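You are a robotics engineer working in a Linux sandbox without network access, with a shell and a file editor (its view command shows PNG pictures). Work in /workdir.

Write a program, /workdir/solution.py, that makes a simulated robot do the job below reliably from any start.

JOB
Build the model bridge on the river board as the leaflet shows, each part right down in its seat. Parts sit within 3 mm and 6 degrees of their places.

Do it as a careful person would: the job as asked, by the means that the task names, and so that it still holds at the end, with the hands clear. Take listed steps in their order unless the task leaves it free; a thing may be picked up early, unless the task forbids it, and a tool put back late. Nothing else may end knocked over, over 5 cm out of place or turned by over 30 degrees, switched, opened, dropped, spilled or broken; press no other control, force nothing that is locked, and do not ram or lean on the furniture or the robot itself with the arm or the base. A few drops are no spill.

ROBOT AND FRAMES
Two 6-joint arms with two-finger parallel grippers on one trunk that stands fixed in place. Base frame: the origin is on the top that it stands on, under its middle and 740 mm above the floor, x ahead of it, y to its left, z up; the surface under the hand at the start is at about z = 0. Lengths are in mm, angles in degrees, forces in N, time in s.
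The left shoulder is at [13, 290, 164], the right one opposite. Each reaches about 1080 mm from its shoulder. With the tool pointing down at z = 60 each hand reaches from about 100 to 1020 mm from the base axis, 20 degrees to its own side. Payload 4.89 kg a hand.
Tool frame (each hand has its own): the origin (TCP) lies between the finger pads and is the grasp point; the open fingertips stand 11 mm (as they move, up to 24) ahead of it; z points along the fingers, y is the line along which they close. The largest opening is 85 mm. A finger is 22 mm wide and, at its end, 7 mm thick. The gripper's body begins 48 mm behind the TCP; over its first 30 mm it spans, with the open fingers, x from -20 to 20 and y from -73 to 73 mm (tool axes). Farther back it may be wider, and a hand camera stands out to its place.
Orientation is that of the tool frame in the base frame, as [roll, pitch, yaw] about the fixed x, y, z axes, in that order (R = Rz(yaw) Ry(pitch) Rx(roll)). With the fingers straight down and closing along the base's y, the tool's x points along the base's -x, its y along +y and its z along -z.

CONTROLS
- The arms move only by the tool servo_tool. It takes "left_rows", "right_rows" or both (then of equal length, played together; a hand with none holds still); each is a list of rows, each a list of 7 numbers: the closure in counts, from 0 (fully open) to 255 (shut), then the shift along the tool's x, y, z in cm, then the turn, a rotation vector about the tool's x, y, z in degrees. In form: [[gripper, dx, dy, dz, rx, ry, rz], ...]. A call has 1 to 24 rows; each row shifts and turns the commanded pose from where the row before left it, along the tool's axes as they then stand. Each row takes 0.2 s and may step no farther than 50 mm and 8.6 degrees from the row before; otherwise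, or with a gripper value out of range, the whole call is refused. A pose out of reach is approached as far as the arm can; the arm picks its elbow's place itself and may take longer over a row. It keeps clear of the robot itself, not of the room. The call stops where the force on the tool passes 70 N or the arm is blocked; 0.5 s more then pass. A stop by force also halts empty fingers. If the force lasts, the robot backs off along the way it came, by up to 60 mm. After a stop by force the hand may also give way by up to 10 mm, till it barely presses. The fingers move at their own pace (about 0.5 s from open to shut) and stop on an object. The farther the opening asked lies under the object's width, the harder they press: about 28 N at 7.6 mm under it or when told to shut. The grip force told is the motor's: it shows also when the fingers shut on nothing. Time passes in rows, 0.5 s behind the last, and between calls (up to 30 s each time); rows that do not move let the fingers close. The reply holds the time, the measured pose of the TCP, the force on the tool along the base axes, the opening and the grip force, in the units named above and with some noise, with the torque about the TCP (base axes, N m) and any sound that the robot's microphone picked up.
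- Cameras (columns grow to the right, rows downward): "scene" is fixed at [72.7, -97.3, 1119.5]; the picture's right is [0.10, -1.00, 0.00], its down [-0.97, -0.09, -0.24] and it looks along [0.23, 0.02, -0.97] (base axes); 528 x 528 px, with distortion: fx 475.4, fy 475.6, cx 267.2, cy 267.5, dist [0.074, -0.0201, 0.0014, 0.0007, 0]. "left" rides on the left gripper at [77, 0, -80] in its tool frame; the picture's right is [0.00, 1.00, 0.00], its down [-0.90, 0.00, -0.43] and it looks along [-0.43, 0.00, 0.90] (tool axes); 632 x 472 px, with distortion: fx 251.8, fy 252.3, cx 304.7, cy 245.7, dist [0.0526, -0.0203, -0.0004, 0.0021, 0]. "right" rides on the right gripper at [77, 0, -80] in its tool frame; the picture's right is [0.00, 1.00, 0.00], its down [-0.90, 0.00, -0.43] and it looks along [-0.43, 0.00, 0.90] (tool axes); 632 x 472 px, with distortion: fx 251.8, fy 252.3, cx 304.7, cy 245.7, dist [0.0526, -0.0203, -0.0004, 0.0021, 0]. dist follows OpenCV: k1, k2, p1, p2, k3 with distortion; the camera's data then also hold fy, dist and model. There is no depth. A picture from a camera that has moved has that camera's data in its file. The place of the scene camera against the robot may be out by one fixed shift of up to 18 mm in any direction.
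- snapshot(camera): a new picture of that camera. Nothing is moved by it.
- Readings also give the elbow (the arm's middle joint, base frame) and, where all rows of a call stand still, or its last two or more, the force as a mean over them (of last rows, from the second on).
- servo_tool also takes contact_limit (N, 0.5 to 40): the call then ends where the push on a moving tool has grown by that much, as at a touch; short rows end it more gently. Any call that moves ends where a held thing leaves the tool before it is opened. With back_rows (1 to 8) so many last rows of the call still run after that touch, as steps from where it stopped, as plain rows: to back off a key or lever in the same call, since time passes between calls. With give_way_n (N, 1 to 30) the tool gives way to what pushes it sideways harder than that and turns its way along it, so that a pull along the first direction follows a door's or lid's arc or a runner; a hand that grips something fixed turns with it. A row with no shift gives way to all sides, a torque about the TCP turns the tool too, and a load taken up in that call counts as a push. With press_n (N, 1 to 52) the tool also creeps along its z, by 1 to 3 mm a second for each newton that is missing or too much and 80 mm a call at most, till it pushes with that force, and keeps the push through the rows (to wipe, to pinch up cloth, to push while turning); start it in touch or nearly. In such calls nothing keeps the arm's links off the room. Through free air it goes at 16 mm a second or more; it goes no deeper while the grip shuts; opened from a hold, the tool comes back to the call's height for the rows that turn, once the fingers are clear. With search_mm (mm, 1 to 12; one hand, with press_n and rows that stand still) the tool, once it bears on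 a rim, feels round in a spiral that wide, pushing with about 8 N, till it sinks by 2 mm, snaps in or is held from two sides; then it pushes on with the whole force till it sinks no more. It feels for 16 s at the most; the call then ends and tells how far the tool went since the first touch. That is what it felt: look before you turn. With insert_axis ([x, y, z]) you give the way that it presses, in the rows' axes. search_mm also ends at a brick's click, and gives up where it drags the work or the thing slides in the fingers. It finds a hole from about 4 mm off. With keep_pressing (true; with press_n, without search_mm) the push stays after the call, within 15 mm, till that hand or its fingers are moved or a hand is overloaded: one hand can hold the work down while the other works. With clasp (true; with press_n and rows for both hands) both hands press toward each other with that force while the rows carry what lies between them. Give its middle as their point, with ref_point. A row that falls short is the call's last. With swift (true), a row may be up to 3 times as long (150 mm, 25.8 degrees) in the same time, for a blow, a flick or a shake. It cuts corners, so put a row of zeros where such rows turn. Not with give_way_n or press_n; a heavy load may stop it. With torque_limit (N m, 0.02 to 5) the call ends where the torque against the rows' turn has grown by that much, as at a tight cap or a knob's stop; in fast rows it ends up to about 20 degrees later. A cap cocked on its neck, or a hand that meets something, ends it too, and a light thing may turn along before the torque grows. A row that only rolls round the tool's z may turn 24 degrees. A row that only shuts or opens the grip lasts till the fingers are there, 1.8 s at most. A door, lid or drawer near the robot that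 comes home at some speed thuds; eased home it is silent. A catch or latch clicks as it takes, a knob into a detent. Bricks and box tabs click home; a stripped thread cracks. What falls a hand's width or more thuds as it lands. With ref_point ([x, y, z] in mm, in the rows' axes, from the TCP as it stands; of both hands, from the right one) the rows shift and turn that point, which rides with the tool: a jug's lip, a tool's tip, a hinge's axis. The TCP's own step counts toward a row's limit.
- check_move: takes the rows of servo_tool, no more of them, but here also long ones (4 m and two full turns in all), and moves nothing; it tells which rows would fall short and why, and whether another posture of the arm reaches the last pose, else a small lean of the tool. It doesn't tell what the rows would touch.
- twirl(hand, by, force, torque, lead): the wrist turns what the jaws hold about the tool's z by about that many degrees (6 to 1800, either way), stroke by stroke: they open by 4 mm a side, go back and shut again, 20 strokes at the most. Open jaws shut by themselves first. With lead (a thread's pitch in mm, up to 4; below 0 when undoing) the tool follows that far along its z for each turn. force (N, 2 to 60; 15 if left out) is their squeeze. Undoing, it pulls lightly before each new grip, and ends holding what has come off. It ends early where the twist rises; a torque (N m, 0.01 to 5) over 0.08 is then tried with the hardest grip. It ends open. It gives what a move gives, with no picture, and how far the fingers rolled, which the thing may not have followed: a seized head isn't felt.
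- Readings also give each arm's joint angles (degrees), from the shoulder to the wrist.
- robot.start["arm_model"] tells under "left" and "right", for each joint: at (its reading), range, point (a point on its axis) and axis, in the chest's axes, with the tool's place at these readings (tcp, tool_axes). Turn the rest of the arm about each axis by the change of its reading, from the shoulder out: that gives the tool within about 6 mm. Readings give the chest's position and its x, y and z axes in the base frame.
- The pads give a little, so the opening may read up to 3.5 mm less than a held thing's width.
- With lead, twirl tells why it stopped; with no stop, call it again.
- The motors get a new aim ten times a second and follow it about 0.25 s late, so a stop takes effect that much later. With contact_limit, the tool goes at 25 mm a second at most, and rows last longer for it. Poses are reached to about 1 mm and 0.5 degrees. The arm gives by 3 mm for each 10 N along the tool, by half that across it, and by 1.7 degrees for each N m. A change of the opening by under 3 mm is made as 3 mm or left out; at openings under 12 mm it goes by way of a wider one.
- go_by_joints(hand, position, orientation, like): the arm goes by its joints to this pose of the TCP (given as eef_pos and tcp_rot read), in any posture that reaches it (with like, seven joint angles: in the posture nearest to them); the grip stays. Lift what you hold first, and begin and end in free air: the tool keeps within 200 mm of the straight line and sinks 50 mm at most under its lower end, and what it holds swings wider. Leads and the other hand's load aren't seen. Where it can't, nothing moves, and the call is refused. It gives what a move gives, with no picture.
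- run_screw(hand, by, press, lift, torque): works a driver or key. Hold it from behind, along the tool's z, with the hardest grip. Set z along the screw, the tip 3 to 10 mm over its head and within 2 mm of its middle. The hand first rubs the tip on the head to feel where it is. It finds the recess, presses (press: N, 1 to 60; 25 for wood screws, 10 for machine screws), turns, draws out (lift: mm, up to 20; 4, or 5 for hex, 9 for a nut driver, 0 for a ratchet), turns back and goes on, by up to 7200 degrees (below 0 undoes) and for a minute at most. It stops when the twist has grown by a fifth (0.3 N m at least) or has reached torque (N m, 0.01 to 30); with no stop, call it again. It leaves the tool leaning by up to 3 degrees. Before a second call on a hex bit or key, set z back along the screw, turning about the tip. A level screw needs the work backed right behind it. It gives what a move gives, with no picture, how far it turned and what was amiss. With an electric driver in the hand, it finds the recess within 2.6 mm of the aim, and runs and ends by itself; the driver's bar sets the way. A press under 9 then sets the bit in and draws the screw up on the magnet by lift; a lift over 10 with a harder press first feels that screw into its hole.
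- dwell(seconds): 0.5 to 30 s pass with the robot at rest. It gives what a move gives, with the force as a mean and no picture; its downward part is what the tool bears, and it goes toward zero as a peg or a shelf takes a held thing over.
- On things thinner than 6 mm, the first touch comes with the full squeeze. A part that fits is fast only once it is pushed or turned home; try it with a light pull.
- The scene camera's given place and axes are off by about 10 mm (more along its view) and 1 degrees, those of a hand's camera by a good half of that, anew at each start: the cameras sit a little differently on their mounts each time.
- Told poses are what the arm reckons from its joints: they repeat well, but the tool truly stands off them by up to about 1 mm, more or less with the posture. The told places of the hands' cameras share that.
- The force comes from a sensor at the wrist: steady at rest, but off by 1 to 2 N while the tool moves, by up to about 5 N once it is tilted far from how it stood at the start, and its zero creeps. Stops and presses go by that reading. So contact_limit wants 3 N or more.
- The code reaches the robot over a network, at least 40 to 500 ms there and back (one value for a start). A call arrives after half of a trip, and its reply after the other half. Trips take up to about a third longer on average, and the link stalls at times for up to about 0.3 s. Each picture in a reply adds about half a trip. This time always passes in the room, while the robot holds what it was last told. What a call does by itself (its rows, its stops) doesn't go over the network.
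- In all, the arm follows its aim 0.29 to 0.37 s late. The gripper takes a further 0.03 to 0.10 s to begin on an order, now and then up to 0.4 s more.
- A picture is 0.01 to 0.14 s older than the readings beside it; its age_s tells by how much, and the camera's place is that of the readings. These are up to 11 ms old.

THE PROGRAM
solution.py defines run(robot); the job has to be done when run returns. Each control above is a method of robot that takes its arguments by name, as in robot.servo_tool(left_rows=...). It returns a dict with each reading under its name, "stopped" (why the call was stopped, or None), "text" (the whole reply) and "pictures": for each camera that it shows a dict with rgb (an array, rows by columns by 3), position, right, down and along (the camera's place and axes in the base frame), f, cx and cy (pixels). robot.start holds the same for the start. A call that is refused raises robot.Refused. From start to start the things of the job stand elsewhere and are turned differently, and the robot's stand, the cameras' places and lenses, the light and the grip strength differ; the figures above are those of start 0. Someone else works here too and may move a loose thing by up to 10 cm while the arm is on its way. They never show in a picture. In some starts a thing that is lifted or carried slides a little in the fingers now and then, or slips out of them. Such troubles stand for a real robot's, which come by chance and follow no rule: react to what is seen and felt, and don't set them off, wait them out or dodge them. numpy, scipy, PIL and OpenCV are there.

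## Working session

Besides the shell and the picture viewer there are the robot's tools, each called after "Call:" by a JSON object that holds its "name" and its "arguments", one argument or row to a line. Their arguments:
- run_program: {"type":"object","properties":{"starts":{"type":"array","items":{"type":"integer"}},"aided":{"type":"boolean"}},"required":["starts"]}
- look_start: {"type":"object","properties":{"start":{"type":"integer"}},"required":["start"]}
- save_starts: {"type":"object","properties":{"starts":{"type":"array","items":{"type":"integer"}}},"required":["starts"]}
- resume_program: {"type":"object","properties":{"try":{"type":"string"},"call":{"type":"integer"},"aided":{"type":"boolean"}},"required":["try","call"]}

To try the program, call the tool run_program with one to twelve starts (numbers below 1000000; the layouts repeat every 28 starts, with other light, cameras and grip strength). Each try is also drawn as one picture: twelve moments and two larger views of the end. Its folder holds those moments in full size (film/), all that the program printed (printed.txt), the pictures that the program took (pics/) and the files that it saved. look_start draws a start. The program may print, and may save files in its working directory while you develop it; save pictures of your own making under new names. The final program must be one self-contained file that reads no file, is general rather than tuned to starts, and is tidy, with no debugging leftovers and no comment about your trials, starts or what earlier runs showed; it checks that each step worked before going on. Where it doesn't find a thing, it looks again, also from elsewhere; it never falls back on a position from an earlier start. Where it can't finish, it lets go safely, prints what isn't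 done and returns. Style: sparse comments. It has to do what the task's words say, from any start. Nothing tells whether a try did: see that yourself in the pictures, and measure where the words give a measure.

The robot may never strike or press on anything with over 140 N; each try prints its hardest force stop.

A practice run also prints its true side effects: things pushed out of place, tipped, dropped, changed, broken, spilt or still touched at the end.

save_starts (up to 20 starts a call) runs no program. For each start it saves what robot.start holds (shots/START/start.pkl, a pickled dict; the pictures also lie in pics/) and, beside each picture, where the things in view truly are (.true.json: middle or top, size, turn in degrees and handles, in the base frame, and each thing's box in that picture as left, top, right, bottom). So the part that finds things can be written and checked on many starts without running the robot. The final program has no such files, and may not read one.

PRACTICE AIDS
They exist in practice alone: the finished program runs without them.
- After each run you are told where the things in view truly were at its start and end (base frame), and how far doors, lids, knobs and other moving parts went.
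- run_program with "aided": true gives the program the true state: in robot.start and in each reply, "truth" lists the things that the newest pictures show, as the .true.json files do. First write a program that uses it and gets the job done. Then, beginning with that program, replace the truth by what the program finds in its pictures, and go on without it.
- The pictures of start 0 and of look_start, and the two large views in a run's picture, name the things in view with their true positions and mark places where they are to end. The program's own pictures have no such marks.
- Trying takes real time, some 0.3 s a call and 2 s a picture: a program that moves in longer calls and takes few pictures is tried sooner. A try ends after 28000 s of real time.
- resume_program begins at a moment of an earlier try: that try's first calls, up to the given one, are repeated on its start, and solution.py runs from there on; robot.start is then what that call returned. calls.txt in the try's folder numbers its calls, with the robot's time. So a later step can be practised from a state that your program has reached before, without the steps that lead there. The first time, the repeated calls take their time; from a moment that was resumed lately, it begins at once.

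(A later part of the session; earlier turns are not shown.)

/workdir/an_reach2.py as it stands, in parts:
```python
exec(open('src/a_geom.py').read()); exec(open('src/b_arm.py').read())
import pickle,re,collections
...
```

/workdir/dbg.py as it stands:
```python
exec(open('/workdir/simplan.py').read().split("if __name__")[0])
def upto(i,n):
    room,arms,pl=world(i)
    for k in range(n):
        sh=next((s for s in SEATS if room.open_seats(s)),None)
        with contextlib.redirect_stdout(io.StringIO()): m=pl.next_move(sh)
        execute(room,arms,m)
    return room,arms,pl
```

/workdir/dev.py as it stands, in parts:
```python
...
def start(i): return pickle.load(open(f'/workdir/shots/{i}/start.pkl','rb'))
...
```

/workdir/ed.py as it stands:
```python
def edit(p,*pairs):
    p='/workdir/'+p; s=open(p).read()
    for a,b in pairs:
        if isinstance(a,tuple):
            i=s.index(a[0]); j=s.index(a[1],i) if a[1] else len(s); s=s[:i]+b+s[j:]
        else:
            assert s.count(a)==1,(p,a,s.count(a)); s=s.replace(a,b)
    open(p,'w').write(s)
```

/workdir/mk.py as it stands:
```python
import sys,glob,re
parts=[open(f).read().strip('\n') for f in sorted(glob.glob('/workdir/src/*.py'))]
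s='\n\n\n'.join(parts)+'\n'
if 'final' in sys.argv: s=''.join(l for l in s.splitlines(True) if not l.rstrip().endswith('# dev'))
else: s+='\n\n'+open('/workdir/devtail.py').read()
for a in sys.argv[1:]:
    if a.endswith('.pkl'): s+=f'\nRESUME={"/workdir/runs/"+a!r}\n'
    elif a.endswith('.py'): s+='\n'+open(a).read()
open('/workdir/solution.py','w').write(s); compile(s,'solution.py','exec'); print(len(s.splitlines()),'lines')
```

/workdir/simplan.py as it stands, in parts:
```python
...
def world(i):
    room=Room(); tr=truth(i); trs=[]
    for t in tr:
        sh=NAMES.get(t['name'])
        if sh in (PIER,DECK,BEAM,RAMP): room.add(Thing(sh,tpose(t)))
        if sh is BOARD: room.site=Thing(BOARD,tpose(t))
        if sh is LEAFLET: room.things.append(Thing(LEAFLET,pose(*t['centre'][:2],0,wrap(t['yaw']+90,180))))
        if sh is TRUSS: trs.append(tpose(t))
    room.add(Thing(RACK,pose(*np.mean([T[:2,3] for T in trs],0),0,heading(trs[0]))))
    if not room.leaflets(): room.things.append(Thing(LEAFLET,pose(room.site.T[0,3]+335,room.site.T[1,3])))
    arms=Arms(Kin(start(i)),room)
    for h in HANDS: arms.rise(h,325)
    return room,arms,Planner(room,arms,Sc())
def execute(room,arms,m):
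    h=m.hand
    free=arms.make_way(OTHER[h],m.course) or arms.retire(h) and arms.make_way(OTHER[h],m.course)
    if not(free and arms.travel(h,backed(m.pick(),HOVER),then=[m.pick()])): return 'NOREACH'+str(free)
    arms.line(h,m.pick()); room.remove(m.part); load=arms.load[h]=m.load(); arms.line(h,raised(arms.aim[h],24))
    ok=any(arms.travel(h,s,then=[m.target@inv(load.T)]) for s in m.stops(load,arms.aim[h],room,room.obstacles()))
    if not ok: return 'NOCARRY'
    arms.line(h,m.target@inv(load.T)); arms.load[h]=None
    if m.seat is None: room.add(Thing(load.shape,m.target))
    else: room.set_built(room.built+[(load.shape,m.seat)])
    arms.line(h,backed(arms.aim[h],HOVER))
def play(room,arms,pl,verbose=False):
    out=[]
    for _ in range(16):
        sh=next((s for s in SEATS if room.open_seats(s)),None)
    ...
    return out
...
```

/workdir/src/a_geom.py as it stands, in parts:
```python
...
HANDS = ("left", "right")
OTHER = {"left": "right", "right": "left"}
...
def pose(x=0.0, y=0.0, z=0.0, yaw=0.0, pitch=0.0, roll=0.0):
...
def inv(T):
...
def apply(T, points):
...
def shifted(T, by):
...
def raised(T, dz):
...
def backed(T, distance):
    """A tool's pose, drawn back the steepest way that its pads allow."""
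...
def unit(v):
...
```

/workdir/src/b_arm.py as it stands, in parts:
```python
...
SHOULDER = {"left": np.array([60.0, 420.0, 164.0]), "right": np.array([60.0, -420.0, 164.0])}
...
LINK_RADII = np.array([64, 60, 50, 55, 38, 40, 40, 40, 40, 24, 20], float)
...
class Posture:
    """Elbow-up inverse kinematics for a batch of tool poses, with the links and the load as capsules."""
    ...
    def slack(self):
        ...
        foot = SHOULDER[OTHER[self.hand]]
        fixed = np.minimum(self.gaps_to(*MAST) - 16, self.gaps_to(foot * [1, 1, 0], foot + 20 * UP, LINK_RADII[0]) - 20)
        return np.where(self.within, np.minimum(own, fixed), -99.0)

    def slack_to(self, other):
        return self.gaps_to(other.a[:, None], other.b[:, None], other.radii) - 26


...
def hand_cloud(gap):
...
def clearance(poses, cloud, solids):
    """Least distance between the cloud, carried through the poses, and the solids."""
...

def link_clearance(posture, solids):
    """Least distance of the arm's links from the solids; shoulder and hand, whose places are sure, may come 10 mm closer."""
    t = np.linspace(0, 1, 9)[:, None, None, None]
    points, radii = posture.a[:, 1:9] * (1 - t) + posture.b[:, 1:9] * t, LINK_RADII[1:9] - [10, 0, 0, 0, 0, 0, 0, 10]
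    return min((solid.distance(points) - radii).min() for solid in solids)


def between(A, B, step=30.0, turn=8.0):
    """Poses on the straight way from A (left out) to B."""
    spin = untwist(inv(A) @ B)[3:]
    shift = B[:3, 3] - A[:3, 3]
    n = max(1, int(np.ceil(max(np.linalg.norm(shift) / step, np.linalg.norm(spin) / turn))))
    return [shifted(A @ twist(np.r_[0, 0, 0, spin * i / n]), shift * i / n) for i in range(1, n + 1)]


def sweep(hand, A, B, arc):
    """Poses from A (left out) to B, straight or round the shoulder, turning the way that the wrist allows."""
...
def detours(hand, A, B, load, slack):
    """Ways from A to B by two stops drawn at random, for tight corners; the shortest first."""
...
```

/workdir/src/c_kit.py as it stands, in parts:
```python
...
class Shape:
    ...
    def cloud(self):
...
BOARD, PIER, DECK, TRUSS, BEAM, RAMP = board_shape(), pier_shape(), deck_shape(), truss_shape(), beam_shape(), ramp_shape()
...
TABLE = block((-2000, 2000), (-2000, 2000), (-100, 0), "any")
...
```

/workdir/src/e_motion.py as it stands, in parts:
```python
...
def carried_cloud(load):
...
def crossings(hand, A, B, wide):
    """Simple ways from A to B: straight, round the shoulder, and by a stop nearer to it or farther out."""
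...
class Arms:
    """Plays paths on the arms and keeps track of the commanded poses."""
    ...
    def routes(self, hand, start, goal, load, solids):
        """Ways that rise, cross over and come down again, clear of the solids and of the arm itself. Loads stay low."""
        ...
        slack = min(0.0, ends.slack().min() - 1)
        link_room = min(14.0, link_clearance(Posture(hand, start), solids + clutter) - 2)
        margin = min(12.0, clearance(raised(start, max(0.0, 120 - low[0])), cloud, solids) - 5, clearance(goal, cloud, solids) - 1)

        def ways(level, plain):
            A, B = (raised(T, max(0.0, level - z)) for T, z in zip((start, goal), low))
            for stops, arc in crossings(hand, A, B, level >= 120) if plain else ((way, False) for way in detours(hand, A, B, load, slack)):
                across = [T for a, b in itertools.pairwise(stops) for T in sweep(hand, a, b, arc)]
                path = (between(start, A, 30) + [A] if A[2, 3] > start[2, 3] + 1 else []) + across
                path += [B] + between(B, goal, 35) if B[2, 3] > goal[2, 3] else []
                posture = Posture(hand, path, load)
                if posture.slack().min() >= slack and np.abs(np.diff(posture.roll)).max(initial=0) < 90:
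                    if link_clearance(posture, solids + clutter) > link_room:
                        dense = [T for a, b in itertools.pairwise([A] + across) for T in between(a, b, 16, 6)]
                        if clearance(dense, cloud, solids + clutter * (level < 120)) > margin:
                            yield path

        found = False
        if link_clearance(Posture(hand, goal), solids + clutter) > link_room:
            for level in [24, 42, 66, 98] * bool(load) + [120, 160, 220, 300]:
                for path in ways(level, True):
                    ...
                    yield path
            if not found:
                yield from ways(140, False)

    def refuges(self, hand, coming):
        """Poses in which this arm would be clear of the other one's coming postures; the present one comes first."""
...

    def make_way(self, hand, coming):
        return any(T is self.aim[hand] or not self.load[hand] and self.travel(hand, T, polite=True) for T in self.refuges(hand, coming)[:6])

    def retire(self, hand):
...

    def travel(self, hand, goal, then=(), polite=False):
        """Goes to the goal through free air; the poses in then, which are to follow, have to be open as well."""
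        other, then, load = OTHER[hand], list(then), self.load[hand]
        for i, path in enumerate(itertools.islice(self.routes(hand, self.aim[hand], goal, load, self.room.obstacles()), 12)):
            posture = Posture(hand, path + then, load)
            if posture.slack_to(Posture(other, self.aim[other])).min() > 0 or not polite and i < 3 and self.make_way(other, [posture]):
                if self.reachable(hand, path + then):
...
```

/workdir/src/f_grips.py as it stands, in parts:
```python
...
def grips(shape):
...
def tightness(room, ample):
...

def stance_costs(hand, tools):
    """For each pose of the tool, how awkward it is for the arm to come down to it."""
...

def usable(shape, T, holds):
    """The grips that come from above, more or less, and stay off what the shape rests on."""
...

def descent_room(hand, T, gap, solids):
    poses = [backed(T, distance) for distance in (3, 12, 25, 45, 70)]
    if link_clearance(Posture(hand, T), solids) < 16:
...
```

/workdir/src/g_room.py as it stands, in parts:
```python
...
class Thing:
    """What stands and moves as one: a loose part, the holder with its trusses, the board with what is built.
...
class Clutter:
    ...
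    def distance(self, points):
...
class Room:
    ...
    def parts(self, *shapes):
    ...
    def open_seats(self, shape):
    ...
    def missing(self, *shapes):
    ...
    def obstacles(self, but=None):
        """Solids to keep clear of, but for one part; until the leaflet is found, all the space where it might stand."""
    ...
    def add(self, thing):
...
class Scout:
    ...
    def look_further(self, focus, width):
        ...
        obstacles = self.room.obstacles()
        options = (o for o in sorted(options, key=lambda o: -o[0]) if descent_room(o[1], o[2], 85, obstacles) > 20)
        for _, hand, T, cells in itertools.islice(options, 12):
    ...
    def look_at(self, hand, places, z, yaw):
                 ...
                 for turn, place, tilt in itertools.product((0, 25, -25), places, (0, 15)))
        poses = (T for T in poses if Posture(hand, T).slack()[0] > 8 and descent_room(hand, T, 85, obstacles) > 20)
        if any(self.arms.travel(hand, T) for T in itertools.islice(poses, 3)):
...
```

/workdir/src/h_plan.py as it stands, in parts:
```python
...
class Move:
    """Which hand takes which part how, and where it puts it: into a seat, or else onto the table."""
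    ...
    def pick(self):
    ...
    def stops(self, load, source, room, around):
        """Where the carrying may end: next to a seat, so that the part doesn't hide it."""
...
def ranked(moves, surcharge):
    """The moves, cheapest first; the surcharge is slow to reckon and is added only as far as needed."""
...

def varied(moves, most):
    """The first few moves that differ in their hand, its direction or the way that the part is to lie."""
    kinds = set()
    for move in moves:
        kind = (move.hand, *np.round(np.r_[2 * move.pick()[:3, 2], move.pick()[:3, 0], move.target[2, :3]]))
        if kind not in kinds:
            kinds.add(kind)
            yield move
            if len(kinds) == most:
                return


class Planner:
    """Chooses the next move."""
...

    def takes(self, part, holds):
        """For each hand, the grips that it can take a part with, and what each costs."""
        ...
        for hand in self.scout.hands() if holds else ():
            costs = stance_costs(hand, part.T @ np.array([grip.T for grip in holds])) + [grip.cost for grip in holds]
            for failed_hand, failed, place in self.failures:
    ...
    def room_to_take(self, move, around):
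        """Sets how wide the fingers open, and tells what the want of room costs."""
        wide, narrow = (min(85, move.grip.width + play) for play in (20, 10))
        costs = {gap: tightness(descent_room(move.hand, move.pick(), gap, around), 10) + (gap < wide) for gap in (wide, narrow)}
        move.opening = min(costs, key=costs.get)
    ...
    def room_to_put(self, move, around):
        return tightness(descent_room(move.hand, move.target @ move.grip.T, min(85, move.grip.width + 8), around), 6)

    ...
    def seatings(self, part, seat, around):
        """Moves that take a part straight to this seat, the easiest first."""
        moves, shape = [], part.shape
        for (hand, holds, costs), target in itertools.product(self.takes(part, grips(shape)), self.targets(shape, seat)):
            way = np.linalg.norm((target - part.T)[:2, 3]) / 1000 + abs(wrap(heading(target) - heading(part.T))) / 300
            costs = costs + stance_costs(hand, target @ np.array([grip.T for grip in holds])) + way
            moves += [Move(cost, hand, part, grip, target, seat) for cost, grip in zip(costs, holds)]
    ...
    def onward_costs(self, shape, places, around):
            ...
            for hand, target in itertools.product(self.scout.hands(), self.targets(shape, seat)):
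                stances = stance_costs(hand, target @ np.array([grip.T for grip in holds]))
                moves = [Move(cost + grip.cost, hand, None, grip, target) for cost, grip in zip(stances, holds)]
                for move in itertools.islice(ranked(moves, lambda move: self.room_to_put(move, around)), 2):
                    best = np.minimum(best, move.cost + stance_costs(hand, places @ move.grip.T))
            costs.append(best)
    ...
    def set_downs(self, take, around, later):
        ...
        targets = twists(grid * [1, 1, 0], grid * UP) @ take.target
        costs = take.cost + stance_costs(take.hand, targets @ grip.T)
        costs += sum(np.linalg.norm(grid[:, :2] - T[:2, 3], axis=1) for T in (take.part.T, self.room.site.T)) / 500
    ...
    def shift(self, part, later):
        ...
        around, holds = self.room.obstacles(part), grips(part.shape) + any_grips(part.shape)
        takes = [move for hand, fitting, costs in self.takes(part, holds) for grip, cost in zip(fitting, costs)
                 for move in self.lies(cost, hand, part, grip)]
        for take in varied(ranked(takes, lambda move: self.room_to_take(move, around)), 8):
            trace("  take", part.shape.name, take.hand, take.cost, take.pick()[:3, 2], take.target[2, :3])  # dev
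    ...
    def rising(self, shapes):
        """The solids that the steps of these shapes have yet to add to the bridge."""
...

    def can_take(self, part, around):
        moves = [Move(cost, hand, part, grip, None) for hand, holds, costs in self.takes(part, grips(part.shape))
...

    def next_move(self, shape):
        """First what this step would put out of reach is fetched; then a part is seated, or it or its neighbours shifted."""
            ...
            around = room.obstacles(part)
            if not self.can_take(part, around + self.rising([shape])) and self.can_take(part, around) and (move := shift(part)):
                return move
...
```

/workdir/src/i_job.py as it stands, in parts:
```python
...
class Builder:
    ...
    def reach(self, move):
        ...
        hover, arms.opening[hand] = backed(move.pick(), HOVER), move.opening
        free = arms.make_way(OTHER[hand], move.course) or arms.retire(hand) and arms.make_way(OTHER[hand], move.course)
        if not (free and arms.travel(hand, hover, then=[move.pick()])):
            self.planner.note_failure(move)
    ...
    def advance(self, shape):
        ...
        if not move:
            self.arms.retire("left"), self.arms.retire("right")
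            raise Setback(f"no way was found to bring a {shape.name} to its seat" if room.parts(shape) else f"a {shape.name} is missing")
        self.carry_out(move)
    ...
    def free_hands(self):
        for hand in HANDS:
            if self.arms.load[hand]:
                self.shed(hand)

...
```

```bash
cd /workdir && export OMP_NUM_THREADS=1 OPENBLAS_NUM_THREADS=1; python simplan.py v 26 | tail -22 | cut -c1-120;  python simplan.py v 13 | cut -c1-120 | uniq -c | tail -70; python simplan.py v 23 | tail; python simplan.py v 4 | head -20
```

```text
  take ramp right 0.69 [ 0.  0. -1.] [0. 0. 1.]
  chart ramp right 6.16 True True 39
  take beam right 0.78 [ 0.  0. -1.] [0. 0. 1.]
  chart beam right 4.07 True True 39
  take beam right 0.82 [ 0.  0. -1.] [0. 0. 1.]
  chart beam right 3.99 True True 39
  chart truss right 1.49 True True 39
  chart truss left 3.34 True True 9
  chart beam right 1.87 True True 38
  chart beam right 6.04 True True 39
  chart beam right 9.61 True True 39
  chart ramp right 1.22 True True 39
  chart ramp left 4.88 False False False
  take ramp right 0.54 [ 0.  0. -1.] [0. 0. 1.]
  chart ramp right 5.81 True True 39
  chart ramp left 4.88 False False False
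  take ramp right 0.54 [ 0.  0. -1.] [0. 0. 1.]
  chart ramp right 5.81 True True 39
  chart ramp left 4.88 False False False
  take ramp right 0.54 [ 0.  0. -1.] [0. 0. 1.]
  chart ramp right 5.81 True True 39
26  pR2 pR5 dL2 rR6>[240. -80.]l0 rR6>[360. -80.]l0 bR4>[ 360. -600.]l0(10s) bR4>[ 400. -640.]l0 tR1 tL3 bR2 bR6 bR10 rR
      1   chart pier left 2.31 True True 17
      1   chart pier right 3.54 True True 38
      1   chart deck left 2.45 True True 14
      1   take ramp right 0.77 [ 0.  0. -1.] [0. 0. 1.]
      1   chart ramp right 6.14 True True 38
      1   take ramp right 0.47 [ 0.  0. -1.] [0. 0. 1.]
      1   chart ramp right 5.68 True True 39
      1   take beam right 0.75 [ 0.  0. -1.] [0. 0. 1.]
      1   chart beam right 4.08 True True 39
      2   take beam right 0.86 [ 0.  0. -1.] [0. 0. 1.]
      2   take beam right 1.66 [ 0.  0. -1.] [0. 0. 1.]
      1   take beam right 2.86 [ 0.3 -0.2 -0.9] [0. 0. 1.]
      1   chart beam right 7.50 True True 39
      1   chart truss right 1.93 True True 39
      1   chart truss left 4.63 True True 10
      1   chart beam right 1.76 True True 38
      2   chart beam right 8.53 False False False
      2   chart beam right 8.56 False False False
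      1   take beam right 5.89 [-0.  -0.5 -0.9] [0. 0. 1.]
      1   chart beam right 13.09 True True 39
      1   chart beam right 6.05 True True 39
      2   chart beam right 8.53 False False False
      1   take beam right 7.13 [ 0.5 -0.  -0.9] [0. 0. 1.]
      1   chart beam right 15.59 True False False
      1   chart beam right 15.93 True False False
      1   take beam right 7.13 [ 0.5 -0.  -0.9] [0. 0. 1.]
      1   chart beam right 15.59 True False False
      1   chart beam right 15.93 True False False
      1 13  pL2 pR4 dL2 rR6>[ 320. -120.]l0(3s) rR6>[160. -80.]l0 bR4>[ 360. -560.]l0(3s) bR8>[ 120. -680.]l0(44s) tR2 tL5 bR2 b
  chart pier left 1.57 True True 39
  chart deck left 1.66 True True 38
  chart truss left 1.18 True True 39
  chart truss left 1.26 True True 39
  chart beam right 1.68 True True 36
  chart beam left 1.90 True True 36
  chart beam right 2.17 True True 35
  chart ramp right 2.11 True True 18
  chart ramp left 2.55 True True 14
23  pL2 pL2 dL2 tL1 tL1 bR2 bL2 bR2 rR2 rL3(5s) NOREACHFalse 12s rows 588
  chart pier left 1.55 True True 39
  chart pier left 1.95 True True 38
  chart deck right 3.09 True True 0
  chart deck right 4.03 True True 0
  chart deck right 4.59 True True 0
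  chart deck right 4.59 True True 0
  take deck right 1.77 [-0.2  0.  -1. ] [0. 0. 1.]
  chart deck right 8.06 True True 0
  chart deck right 8.07 True True 0
  take deck right 2.69 [ 0. -0. -1.] [0. 0. 1.]
  chart deck right 5.90 True True 0
  chart deck right 8.58 True True 0
  take deck left 2.98 [-0.3  0.  -1. ] [0. 0. 1.]
  chart deck left 6.07 True True 37
  chart deck left 1.56 True True 38
  chart truss right 1.60 True True 37
  chart truss right 1.72 True True 37
  chart beam right 1.62 True True 39
  chart beam left 1.82 True True 37
  chart beam right 1.99 True True 37
```

```bash
cd /workdir && export OMP_NUM_THREADS=1 OPENBLAS_NUM_THREADS=1; python - <<'EOF'
from ed import edit
edit('src/b_arm.py',('LINK_RADII[0]) - 20)','LINK_RADII[0]) - 26)'),('other.radii) - 26','other.radii) - 24'),
(('def link_clearance','def between'),'''def link_clearance(posture, solids):
    """For each pose, the distance of the links from the solids; shoulder and hand are surer of their places than the rest."""
    t = np.linspace(0, 1, 9)[:, None, None, None]
    points = posture.a[:, 1:9] * (1 - t) + posture.b[:, 1:9] * t
    radii = np.broadcast_to(LINK_RADII[1:9] - [10, 0, 0, 0, 0, 0, 0, 10], points.shape[:3])
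    gaps, low = np.full(radii.shape, 40.0), points[..., 2] - radii - 40
    for solid in solids:
        near = low < solid.points[:, 2].max()
        gaps[near] = np.minimum(gaps[near], solid.distance(points[near]) - radii[near])
    return gaps.min((0, 2))


'''))
edit('src/e_motion.py',('link_clearance(Posture(hand, start), solids + clutter) - 2)','link_clearance(Posture(hand, start), solids + clutter)[0] - 2)'),
('link_clearance(posture, solids + clutter) > link_room','link_clearance(posture, solids + clutter).min() > link_room'),
('link_clearance(Posture(hand, goal), solids + clutter) > link_room','link_clearance(Posture(hand, goal), solids + clutter)[0] > link_room'))
edit('src/f_grips.py',(('def stance_costs','def usable'),'''def stance_costs(hand, tools, solids):
    """For each pose of the tool, how awkward it is for the arm to come down to it."""
    tilt, span = np.degrees(np.arccos(np.clip(-tools[:, 2, 2], -1, 1))), np.linalg.norm((tools[:, :3, 3] - SHOULDER[hand])[:, :2], axis=1)
    slack = np.min([Posture(hand, backed(tools, distance)).slack() for distance in (-2, 30, 60, 110)], 0)
    costs = tightness(slack, 20) + (tilt / 20) ** 2 + span / 700
    able = costs < np.inf
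    costs[able] += tightness(link_clearance(Posture(hand, tools[able]), solids) - 14, 16)
    return costs


'''),
(('    poses = [backed(T, distance) for distance in (3',None),'    return clearance([backed(T, distance) for distance in (3, 12, 25, 45, 70)], hand_cloud(gap), solids)\n'),
('def descent_room(hand, T,','def descent_room(T,'))
edit('src/g_room.py',('descent_room(o[1], o[2], 85, obstacles)','descent_room(o[2], 85, obstacles)'),('descent_room(hand, T,','descent_room(T,'))
edit('src/h_plan.py',
(('def varied','class Planner'),'''def varied(moves, most):
    """For each hand the first few moves that differ in its direction or in the way that the part is to lie."""
    kinds = {hand: set() for hand in HANDS}
    for move in moves:
        kind = tuple(np.round(np.r_[2 * move.pick()[:3, 2], move.pick()[:3, 0], move.target[2, :3]]))
        if kind not in kinds[move.hand] and len(kinds[move.hand]) < most:
            kinds[move.hand].add(kind)
            yield move
        if all(len(seen) == most for seen in kinds.values()):
            return


'''),
('def takes(self, part, holds):','def takes(self, part, holds, around):'),
('for grip in holds])) + [grip.cost','for grip in holds]), around) + [grip.cost'),
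('descent_room(move.hand, move.pick()','descent_room(move.pick()'),('descent_room(move.hand, move.target','descent_room(move.target'),
('self.takes(part, grips(shape)), self','self.takes(part, grips(shape), around), self'),
('for grip in holds])) + way','for grip in holds]), around) + way'),
('stances = stance_costs(hand, target @ np.array([grip.T for grip in holds]))','stances = stance_costs(hand, target @ np.array([grip.T for grip in holds]), around)'),
('places @ move.grip.T))','places @ move.grip.T, around))'),('targets @ grip.T)','targets @ grip.T, around)'),
('self.takes(part, holds) for','self.takes(part, holds, around) for'),('self.room_to_take(move, around)), 8)','self.room_to_take(move, around)), 5)'),
(('    def can_take','    def next_move'),'''    def take_cost(self, part, around):
        moves = [Move(cost, hand, part, grip, None) for hand, holds, costs in self.takes(part, grips(part.shape), around)
                 for grip, cost in zip(holds, costs)]
        return next((move.cost for move in ranked(moves, lambda move: self.room_to_take(move, around))), np.inf)

'''),
('not self.can_take(part, around + self.rising([shape])) and self.can_take(part, around) and','self.take_cost(part, around + self.rising([shape])) > self.take_cost(part, around) + 4 and'))
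EOF
(timeout 550 python simplan.py 4 6 26 18 9 1 > v/a.txt 2>&1 &) ; timeout 550 python simplan.py 13 23 5 > v/b.txt 2>&1; sleep 15; cat v/a.txt v/b.txt
```

```text
4  pL2 pL2 dL5 tR2 tR2 bR2 bL2 bR2 rR1 rL2 DONE 7s rows 504
6  pL1 pL2 dL5 tR2 tR2 bR2 bR2 bR2 rR2 rR2 DONE 5s rows 541
26  pR2 pR5 dL2 rR6>[240. -80.]l0 rR7>[360. -80.]l0 bR4>[ 360. -320.]l0 bR5>[440. -80.]l0 tR1 tL4 bR2 bR3 bR4 rR1 rR8>[240. -80.]l0 rR8>[240. -80.]l0 rR8>[240. -80.]l0 16s rows 881
18  pL2 pL2 dL2 tL2 tL2 bL2 bR2 bL3 rR1 rR20>[160.  80.]l0 rL1 DONE 3s rows 495
9  pL1 pL2 dL2 tL2 tL2 bR2 bR2 bL2 rR2 rR6(5s) DONE 9s rows 476
1  pL1 pR2 dL2 tL1 tL1 bR2 bR2 bL5 rR2 rL9>[ 200. -200.]l0 rR2 DONE 5s rows 640
13  pL2 pR4 dL2 rR7>[ 320. -120.]l0 rR7>[160. -80.]l0 bR6>[ 440. -200.]l0 bR6>[ 440. -520.]l0 tR2 tL6 bR2 bL3 bR7 rR2 rR8>[ 320. -120.]l0 rR8>[ 320. -120.]l0 rR8>[ 320. -120.]l0 19s rows 948
23  pL2 pL2 dL2 tL1 tL1 bR2 bL2 bR2 rR2 rL3(5s) NOREACHFalse 9s rows 588
5 {'beam': 2} pL2 pL9 dL15 tL1 tL2 bR2 bL2 NOMOVE beam(0s) 6s rows 384
```

```bash
cd /workdir && export OMP_NUM_THREADS=1 OPENBLAS_NUM_THREADS=1; cat > t0.py <<'EOF'
exec(open('/workdir/dbg.py').read())
room,arms,pl=upto(26,13)
part=room.parts(RAMP)[0]; around=room.obstacles(part)
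for m in itertools.islice(pl.seatings(part,room.open_seats(RAMP)[0],around),3):
    load=m.load(); lifted=raised(m.pick(),24); st=list(m.stops(load,lifted,room,around)); print(m.hand,m.cost,len(st))
    goal=m.target@inv(load.T); above=raised(goal,41); cloud=carried_cloud(load)
    for side in (55,-55,0):
        aside=shifted(above,side*goal[:3,1]); P=Posture(m.hand,aside,load); print(side,clearance(between(above,aside,10),cloud,around),clearance(aside,cloud,around),P.slack(),P.bend,P.roll,link_clearance(P,around))
    for dz in (0,40,80,120,160):
        P=Posture(m.hand,raised(goal,dz),load); print(dz,P.bend,P.slack(),P.roll, cloud@goal[2,:3].T .min() if 0 else '')
    P=Posture(m.hand,lifted,load); print(P.roll,P.slack())
room,arms,pl=upto(23,9)
m=pl.next_move(RAMP); print(m.hand,m.pick()[:3,3],[ (h,arms.aim[h][:3,3],Posture(h,arms.aim[h]).pan,Posture(h,arms.aim[h]).roll) for h in HANDS])
for T in arms.refuges('right',m.course):
    P=Posture('right',T); r=list(itertools.islice(arms.routes('right',arms.aim['right'],T,None,room.obstacles()),3)); print(T[:3,3],P.pan,len(r),[Posture('right',p).slack_to(Posture('left',arms.aim['left'])).min() for p in r])
EOF
python t0.py
```

```text
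left 6.683391947064884 1
55 1.9951000000000363 3.995100000000008 [-1.36] [36.59] [164.44] [31.52]
-55 1.9951000000000363 3.9951000000000363 [40.46] [25.51] [157.96] [31.52]
0 1.9951000000000931 1.9951000000000931 [21.2] [32.37] [161.15] [31.52]
0 [34.95] [20.3] [161.15] 
40 [32.44] [21.19] [161.15] 
80 [28.63] [21.75] [161.15] 
120 [22.9] [21.79] [161.15] 
160 [13.04] [20.72] [161.15] 
[-115.71] [40.73]
  chart ramp left 2.67 True True 14
left [ 156.67 -273.86   35.  ] [('left', array([446.37, 316.47, 380.  ]), array([4.57]), array([-19.57])), ('right', array([200.55, 248.98, 107.42]), array([66.83]), array([-157.83]))]
[ 112.09 -124.56  500.  ] [53.47] 3 [np.float64(-27.017971524921563), np.float64(-27.017971524921563), np.float64(-27.017971524921563)]
[ -90.   -160.19  380.  ] [93.47] 3 [np.float64(-27.040102330765194), np.float64(-27.040102330765194), np.float64(-27.040102330765194)]
[ -90.   -160.19  500.  ] [93.47] 3 [np.float64(-27.040102330765194), np.float64(-27.040102330765194), np.float64(-38.11790826442688)]
[-315.88 -283.19  380.  ] [140.43] 1 [np.float64(-27.040102330765194)]
[-315.88 -283.19  500.  ] [140.43] 2 [np.float64(-27.040102330765194), np.float64(-27.040102330765194)]
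[-221.91 -317.39  380.  ] [133.47] 3 [np.float64(-27.040102330765194), np.float64(-27.040102330765194), np.float64(-42.067234494721994)]
[-221.91 -317.39  500.  ] [133.47] 3 [np.float64(-27.040102330765194), np.float64(-27.040102330765194), np.float64(-41.47285795694921)]
[  60. -820.  380.] [-109.57] 3 [np.float64(-27.017971524921563), np.float64(-27.03918468129629), np.float64(-27.03918468129629)]
[  60. -820.  500.] [-109.57] 3 [np.float64(-27.017971524921563), np.float64(-27.03918468129629), np.float64(-27.03918468129629)]
[  60. -720.  500.] [-116.53] 3 [np.float64(-27.017971524921563), np.float64(-27.03918468129629), np.float64(-27.03918468129629)]
[-140.   -766.41  380.  ] [-139.57] 3 [np.float64(-27.03918468129629), np.float64(-27.03918468129629), np.float64(-27.03918468129629)]
[-140.   -766.41  500.  ] [-139.57] 3 [np.float64(-27.03918468129629), np.float64(-27.03918468129629), np.float64(-27.03918468129629)]
[ -90.   -679.81  380.  ] [-146.53] 3 [np.float64(-27.03918468129629), np.float64(-27.03918468129629), np.float64(-27.03918468129629)]
[ -90.   -679.81  500.  ] [-146.53] 3 [np.float64(-27.03918468129629), np.float64(-27.03918468129629), np.float64(-27.03918468129629)]
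```

```bash
cd /workdir && export OMP_NUM_THREADS=1 OPENBLAS_NUM_THREADS=1; cat > t0.py <<'EOF'
exec(open('/workdir/dbg.py').read())
room,arms,pl=upto(26,13)
part=room.parts(RAMP)[0]; around=room.obstacles(part)
m=next(pl.seatings(part,room.open_seats(RAMP)[0],around)); hand=m.hand
load=m.load(); start=raised(m.pick(),24); goal=next(m.stops(load,start,room,around)); cloud=carried_cloud(load)
low=[apply(T,cloud)[:,2].min() for T in (start,goal)]; print(low,goal[:3,3],clearance(goal,cloud,around),Posture(hand,goal).bend)
for level in (66,98,120,160,220):
    A,B=(raised(T,max(0,level-z)) for T,z in zip((start,goal),low))
    for stops,arc in crossings(hand,A,B,False):
        across=[T for a,b in itertools.pairwise(stops) for T in sweep(hand,a,b,arc)]; P=Posture(hand,across,load)
        print(level,arc,P.slack().min().round(),P.slack().argmin(),len(across),P.bend.min().round(),link_clearance(P,around).min().round(),clearance(across,cloud,around))
EOF
python t0.py
```

```text
[np.float64(24.000000000000007), np.float64(55.00000000000001)] [ 247.83 -542.9    90.86] 21.990000000000123 [20.24]
66 False 15.0 33 34 19.0 20.0 -4.958342432332017
66 True 15.0 33 34 19.0 20.0 -4.8499409840288195
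98 False 15.0 33 34 13.0 40.0 -4.980833262204044
98 True 15.0 33 34 13.0 40.0 -4.9378796905800755
120 False -99.0 33 34 3.0 40.0 -4.980833262204044
120 True -99.0 33 34 3.0 40.0 -4.996453679228125
160 False -99.0 32 34 0.0 40.0 28.0
160 True -99.0 32 34 0.0 40.0 28.0
220 False -99.0 29 34 0.0 40.0 40.0
220 True -99.0 21 34 0.0 40.0 40.0
```

```bash
cd /workdir && export OMP_NUM_THREADS=1 OPENBLAS_NUM_THREADS=1; python - <<'EOF'
from ed import edit
edit('src/e_motion.py',
('''            if not found:
                yield from ways(140, False)
''','''            for level in () if found else (140, 70):
                yield from ways(level, False)
'''),
(('    def make_way','    def travel'),'''    def make_way(self, hand, coming, polite=True):
        return any(T is self.aim[hand] or not self.load[hand] and self.travel(hand, T, polite=polite) for T in self.refuges(hand, coming)[:6])

'''),
('''have to be open as well."""''','''have to be open as well.

        A polite move leaves the other arm where it is."""'''),
('''            if posture.slack_to(Posture(other, self.aim[other])).min() > 0 or''','''            slack = posture.slack_to(Posture(other, self.aim[other]))
            if slack.min() > min(0.0, max(slack[0] - 1, -8)) or'''))
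edit('src/i_job.py',
('''        free = arms.make_way(OTHER[hand], move.course) or arms.retire(hand) and arms.make_way(OTHER[hand], move.course)
        if not (free and''','''        if not (arms.make_way(OTHER[hand], move.course, polite=False) and'''),
('''            self.arms.retire("left"), self.arms.retire("right")
''','''            for hand in HANDS:
                any(self.arms.travel(hand, T, polite=True) for T in self.arms.rests[hand][:8])
'''))
edit('simplan.py',("arms.make_way(OTHER[h],m.course) or arms.retire(h) and arms.make_way(OTHER[h],m.course)","arms.make_way(OTHER[h],m.course,False)"),
("    arms=Arms(","""    rng=np.random.default_rng(i)
    for sh in (PIER,BEAM,RAMP):
        while room.missing(sh):
            T=pose(rng.uniform(60,450),room.site.T[1,3]+(1 if sh is PIER else -1)*rng.uniform(150,480),0,rng.uniform(0,360))
            if clearance(T,sh.cloud,[s for s in room.obstacles() if s is not TABLE])>35 and min(np.linalg.norm((T[:3,3]-S)[:2]) for S in SHOULDER.values())>140: room.add(Thing(sh,T))
    arms=Arms("""),("range(16)","range(18)"))
EOF
(timeout 550 python simplan.py $(seq 0 2 27) > v/a.txt 2>&1 &) ; timeout 550 python simplan.py $(seq 1 2 27) > v/b.txt 2>&1; sleep 15; cat v/a.txt v/b.txt
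```

```text
0  pL2 pL2 dL2 tL2 tL2 bL2 bR2 bR3 rL2 rR3 DONE 6s rows 442
2  pL1 pL2 dL2 tL1 tL2 bR2 bR2 bR2 rR2 rL11 DONE 4s rows 430
4  pL2 pL2 dL5 tR2 tR2 bR2 bL2 bR2 rR1 rL2 DONE 5s rows 504
6  pL1 pL2 dL5 tR2 tR2 bR2 bR2 bR2 rR2 rR2 DONE 5s rows 541
8  pL2 pR2 dL2 tL1 tL2 bL2 bR2 bR2 rR2 rL2 DONE 4s rows 508
10  pL1 pL2 dL2 tR1 tR3 bR2 bR2 bL2 rR1 rR2 DONE 5s rows 500
12  pL2 pR2 dL2 tR2 tR2 bL2 bR2 bR2 rR1 rL2 DONE 5s rows 529
14  pL2 pR2 dL2 tL2 tL2 bR2 bR2 bL2 rR3 rL5 DONE 4s rows 583
16  pL1 pR2 dL2 tL1 tL2 bR2 bR2 bL2 rL2 rL2 DONE 4s rows 487
18  pL2 pL2 dL2 tL2 tL2 bL2 bR2 bL3 rR1 rR20>[160.  80.]l0 rL1 DONE 4s rows 495
20  pL1 pR2 dL2 tL1 tL2 bR2 bL2 bL2 rR1 rL2 DONE 5s rows 567
22  pL1 pR3 dL2 tL1 tL2 bR2 bL2 bR2 rR2 rL4>[360. -80.]l0 rL2 DONE 7s rows 561
24  pL1 pL2 dL4 tR2 tR2 bR2 bR2 bL4 rL2 rL3 DONE 5s rows 543
26  pR2 pR5 dL2 rR6>[240. -80.]l0 rR7>[360. -80.]l0 bR4>[ 360. -320.]l0 bR5>[440. -80.]l0 tR1 tL4 bR2 bR3 bR4 rR1 rR8>[240. -80.]l0(12s) rR8>[240. -80.]l0(12s) rR8>[240. -80.]l0(12s) rR8>[240. -80.]l0(12s) rR8>[240. -80.]l0(12s) 74s rows 919
1  pL1 pR2 dL2 tL1 tL1 bR2 bR2 bL5 rR2 rL9>[ 200. -200.]l0 rR2 DONE 7s rows 651
3  pR2 pR4 dL2 tL1 tL2 bR2 bR2 bR2 rR2 rR3 DONE 4s rows 489
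5  pL2 pL9 dL15 tL1 tL2 bR2 bL2 bL3 rR2 rR2 DONE 7s rows 569
7  pL1 pR2 dL4 tL2 tL2 bR2 bR2 bR3 rR2 rL8 DONE 5s rows 522
9  pL1 pL2 dL2 tL2 tL2 bR2 bR2 bL2 rR2 rR6(9s) DONE 13s rows 476
11  pL2 pR2 dL2 tR1 tR1 bR2 bR2 bR4 rL2 rR2 DONE 5s rows 626
13  pL2 pR4 dL2 rR7>[ 320. -120.]l0 rR7>[160. -80.]l0 bR6>[ 440. -200.]l0 bR6>[ 440. -520.]l0 tR2 tL6 bR2 bL3 bR7 rR2 rR8>[ 320. -120.]l0(9s) rR8>[ 320. -120.]l0(10s) rR8>[ 320. -120.]l0(10s) rR8>[ 320. -120.]l0(10s) rR8>[ 320. -120.]l0(10s) 59s rows 993
15  pL1 pR3 dL2 tL1 tL2 bR2 bR2 bR2 rR2 rL3 DONE 4s rows 467
17  pL1 pL2 dL2 tL1 tL2 bR2 bR2 bR2 rL3 rL6 DONE 4s rows 468
19  pL1 pR2 dL5 tL2 tL2 bR2 bR2 bR2 rR2 rL2 DONE 4s rows 494
21  pL1 pR4 dL9 tR4 tR7 bR2 bR2 bR2 rR2 rR2 DONE 4s rows 532
23  pL2 pL2 dL2 tL1 tL1 bR2 bL2 bR2 rR2 rL3 DONE 5s rows 677
25  pL1 pR2 dL2 tL2 tL2 bL2 bR2 bR2 rR2 rR8>[ 120. -160.]l0(3s) rR2 DONE 8s rows 702
27  pL1 pL2 dL2 tL2 tL2 bR2 bL2 bR2 rR2 rL9>[160. 160.]l0 rL1 DONE 5s rows 618
```

```bash
cd /workdir && export OMP_NUM_THREADS=1 OPENBLAS_NUM_THREADS=1; python - <<'EOF'
from ed import edit
edit('src/e_motion.py',
(('        def ways(level, plain):','        found = False'),'''        def ways(level, plain):
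            A, B = (raised(T, max(0.0, level - z)) for T, z in zip((start, goal), low))
            while B[2, 3] > goal[2, 3] and Posture(hand, B).bend[0] < 15 and np.linalg.norm((B - goal)[:2, 3]) < 80:
                B = shifted(B, 10 * unit((SHOULDER[hand] - B[:3, 3]) * [1, 1, 0]))
            ascent = between(start, A, 30) + [A] if A[2, 3] > start[2, 3] + 1 else []
            descent = [B] + between(B, goal, 35) if B[2, 3] > goal[2, 3] else []
            for stops, arc in crossings(hand, A, B, level >= 120) if plain else ((way, False) for way in detours(hand, A, B, load, slack)):
                onward = [T for a, b in itertools.pairwise(stops) for T in sweep(hand, a, b, arc)] + descent
                posture = Posture(hand, ascent + onward, load)
                if posture.slack().min() >= slack and np.abs(np.diff(posture.roll)).max(initial=0) < 90:
                    if link_clearance(posture, solids + clutter).min() > link_room:
                        dense = [T for a, b in itertools.pairwise([A] + onward) for T in between(a, b, 16, 6)]
                        if clearance(dense, cloud, solids + clutter * (level < 120)) > margin:
                            yield ascent + onward

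'''),
('''            for level in () if found else (140, 70):
                yield from ways(level, False)
''','''            if not found:
                yield from ways(150, False)
'''))
EOF
(timeout 550 python simplan.py 13 5 > v/a.txt 2>&1 &) ; timeout 550 python simplan.py 26 9 > v/b.txt 2>&1; sleep 5; cat v/a.txt v/b.txt
```

```text
13  pL2 pR4 dL2 rR7>[ 320. -120.]l0 rR7>[160. -80.]l0 bR6>[ 440. -200.]l0 bR6>[ 440. -520.]l0 tR2 tL6 bR2 bL3 bR7 rR2 rL7 DONE 15s rows 942
5  pL2 pL9 dL15 tL1 tL2 bR2 bL2 bL3 rR2 rR2 DONE 8s rows 571
26  pR2 pR5 dL2 rR6>[240. -80.]l0 rR7>[360. -80.]l0 bR4>[ 360. -320.]l0 bR5>[440. -80.]l0(3s) tR1 tL4 bR2 bR3 bR4 rR1 rL7 DONE 16s rows 895
9  pL1 pL2 dL2 tL2 tL2 bR2 bR2 bL2 rR2 rR6(4s) DONE 8s rows 476
```

```bash
cd /workdir && python mk.py && git add -A src devtail.py >/dev/null 2>&1; git commit -qm v2 2>&1 | tail -1
```

```text
2130 lines
bash: line 126: git: command not found
```

Call:
{"name": "run_program", "arguments": {
  "starts": [1,2,13]
}}

```text
start 1: the program ran to its end; ended at 498 s after 283 calls; force stops 0; side effects: none; picture: runs/014_start1/film.png
truly, at the start (base frame, mm): river board middle [192.0, 110.0, 10.0], turned -91.0 degrees; bridge pier middle [301.0, 169.0, 23.0], turned -13.0 degrees; road ramp middle [353.0, -344.0, 24.0], turned 146.0 degrees; bridge pier middle [77.0, 217.0, 23.0], turned 141.0 degrees; road ramp middle [176.0, -337.0, 24.0], turned -48.0 degrees; road deck middle [316.0, 452.0, 7.0], turned 3.0 degrees; bridge truss middle [294.0, -36.0, 48.0], turned -80.0 degrees; bridge truss middle [337.0, -29.0, 48.0], turned -80.0 degrees; cross beam middle [272.0, -248.0, 10.0], turned 88.0 degrees; cross beam middle [79.0, -79.0, 10.0], turned -118.0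 degrees; cross beam middle [457.0, -226.0, 10.0], turned 173.0 degrees; leaflet middle [502.0, 117.0, 133.0], turned -87.0 degrees; truss holder middle [315.0, -33.0, 13.0], turned -80.0 degrees
truly, at the end (base frame, mm): river board middle [191.0, 110.0, 10.0], turned -91.0 degrees; bridge pier middle [193.0, 197.0, 37.0], turned -91.0 degrees; road ramp middle [189.0, -50.0, 38.0], turned 89.0 degrees; bridge pier middle [190.0, 21.0, 37.0], turned 89.0 degrees; road ramp middle [194.0, 269.0, 38.0], turned -91.0 degrees; road deck middle [192.0, 109.0, 55.0], turned 89.0 degrees; bridge truss middle [170.0, 109.0, 89.0], turned -91.0 degrees; bridge truss middle [214.0, 108.0, 89.0], turned -91.0 degrees; cross beam middle [191.0, 67.0, 122.0], turned 89.0 degrees; cross beam middle [193.0, 150.0, 122.0], turned -91.0 degrees; cross beam middle [192.0, 109.0, 122.0], turned 89.0 degrees; truss holder middle [315.0, -33.0, 13.0], turned -80.0 degrees; leaflet middle [502.0, 117.0, 133.0], turned -87.0 degrees
The bridge is built.

start 2: the program ran to its end; ended at 515 s after 283 calls; force stops 0; side effects: none; picture: runs/014_start2/film.png
truly, at the start (base frame, mm): river board middle [199.0, 34.0, 10.0], turned 80.0 degrees; bridge pier middle [314.0, 323.0, 23.0], turned -107.0 degrees; road ramp middle [282.0, -327.0, 24.0], turned 92.0 degrees; bridge pier middle [409.0, 339.0, 23.0], turned 141.0 degrees; road ramp middle [121.0, -297.0, 24.0], turned 140.0 degrees; road deck middle [387.0, 471.0, 7.0], turned -20.0 degrees; bridge truss middle [348.0, 44.0, 48.0], turned -97.0 degrees; bridge truss middle [392.0, 39.0, 48.0], turned -97.0 degrees; cross beam middle [395.0, -198.0, 10.0], turned -140.0 degrees; cross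 beam middle [355.0, -92.0, 10.0], turned -59.0 degrees; cross beam middle [461.0, -264.0, 10.0], turned 53.0 degrees; leaflet middle [556.0, 60.0, 133.0], turned -87.0 degrees; truss holder middle [370.0, 42.0, 13.0], turned -97.0 degrees
truly, at the end (base frame, mm): river board middle [200.0, 35.0, 10.0], turned 80.0 degrees; bridge pier middle [185.0, -51.0, 37.0], turned -100.0 degrees; road ramp middle [172.0, -122.0, 38.0], turned 80.0 degrees; bridge pier middle [216.0, 122.0, 37.0], turned 80.0 degrees; road ramp middle [229.0, 192.0, 38.0], turned -100.0 degrees; road deck middle [201.0, 36.0, 55.0], turned -100.0 degrees; bridge truss middle [180.0, 40.0, 89.0], turned -100.0 degrees; bridge truss middle [223.0, 32.0, 89.0], turned -100.0 degrees; cross beam middle [194.0, -5.0, 122.0], turned -101.0 degrees; cross beam middle [208.0, 77.0, 122.0], turned -100.0 degrees; cross beam middle [202.0, 36.0, 122.0], turned 79.0 degrees; truss holder middle [370.0, 42.0, 13.0], turned -97.0 degrees; leaflet middle [556.0, 60.0, 133.0], turned -87.0 degrees
the pier is no longer where it was
The bridge is built.

start 13: the program ran to its end; ended at 547 s after 297 calls; force stops 0; side effects: none; picture: runs/014_start13/film.png
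truly, at the start (base frame, mm): river board middle [238.0, -382.0, 10.0], turned -85.0 degrees; bridge pier middle [342.0, -63.0, 23.0], turned -148.0 degrees; road ramp middle [459.0, -799.0, 24.0], turned 149.0 degrees; bridge pier middle [456.0, -162.0, 23.0], turned 156.0 degrees; road ramp middle [172.0, -743.0, 24.0], turned 150.0 degrees; road deck middle [238.0, 47.0, 7.0], turned -8.0 degrees; bridge truss middle [351.0, -386.0, 48.0], turned -87.0 degrees; bridge truss middle [395.0, -383.0, 48.0], turned -87.0 degrees; cross beam middle [358.0, -237.0, 10.0], turned -57.0 degrees; cross beam middle [365.0, -630.0, 10.0], turned -44.0 degrees; cross beam middle [290.0, -804.0, 10.0], turned 47.0 degrees; truss holder middle [373.0, -385.0, 13.0], turned -87.0 degrees; leaflet middle [604.0, -359.0, 133.0], turned -89.0 degrees; antler piece middle [315.0, 149.0, 56.0], turned -90.0 degrees; moose muzzle middle [315.0, 187.0, 38.0], turned -90.0 degrees
truly, at the end (base frame, mm): river board middle [238.0, -382.0, 10.0], turned -85.0 degrees; bridge pier middle [231.0, -295.0, 37.0], turned -85.0 degrees; road ramp middle [198.0, -81.0, 24.0], turned -180.0 degrees; bridge pier middle [245.0, -470.0, 37.0], turned 95.0 degrees; road ramp middle [360.0, -120.0, 24.0], turned 150.0 degrees; road deck middle [237.0, -383.0, 55.0], turned -86.0 degrees; bridge truss middle [257.0, -357.0, 98.0], turned -85.0 degrees; bridge truss middle [216.0, -385.0, 89.0], turned -86.0 degrees; cross beam middle [358.0, -237.0, 10.0], turned -57.0 degrees; cross beam middle [437.0, -519.0, 10.0], turned -30.0 degrees; cross beam middle [437.0, -201.0, 10.0], turned 0.0 degrees; leaflet middle [604.0, 490.0, 133.0], turned -90.0 degrees; leaflet middle [604.0, -359.0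, 133.0], turned -89.0 degrees; narrow slotted holder middle [425.0, 530.0, 13.0], turned -90.0 degrees; truss holder middle [373.0, -385.0, 13.0], turned -86.0 degrees; oval plinth middle [280.0, 490.0, 11.0], turned -90.0 degrees
a truss does not seem to be in its seat
no way was found to bring a truss to its seat
no way was found to bring a truss to its seat
no way was found to bring a truss to its seat
no way was found to bring a truss to its seat
no way was found to bring a truss to its seat
no way was found to bring a truss to its seat
no way was found to bring a truss to its seat
no way was found to bring a truss to its seat
no way was found to bring a truss to its seat
Not in place: 1 x truss, 3 x beam, 2 x ramp
```

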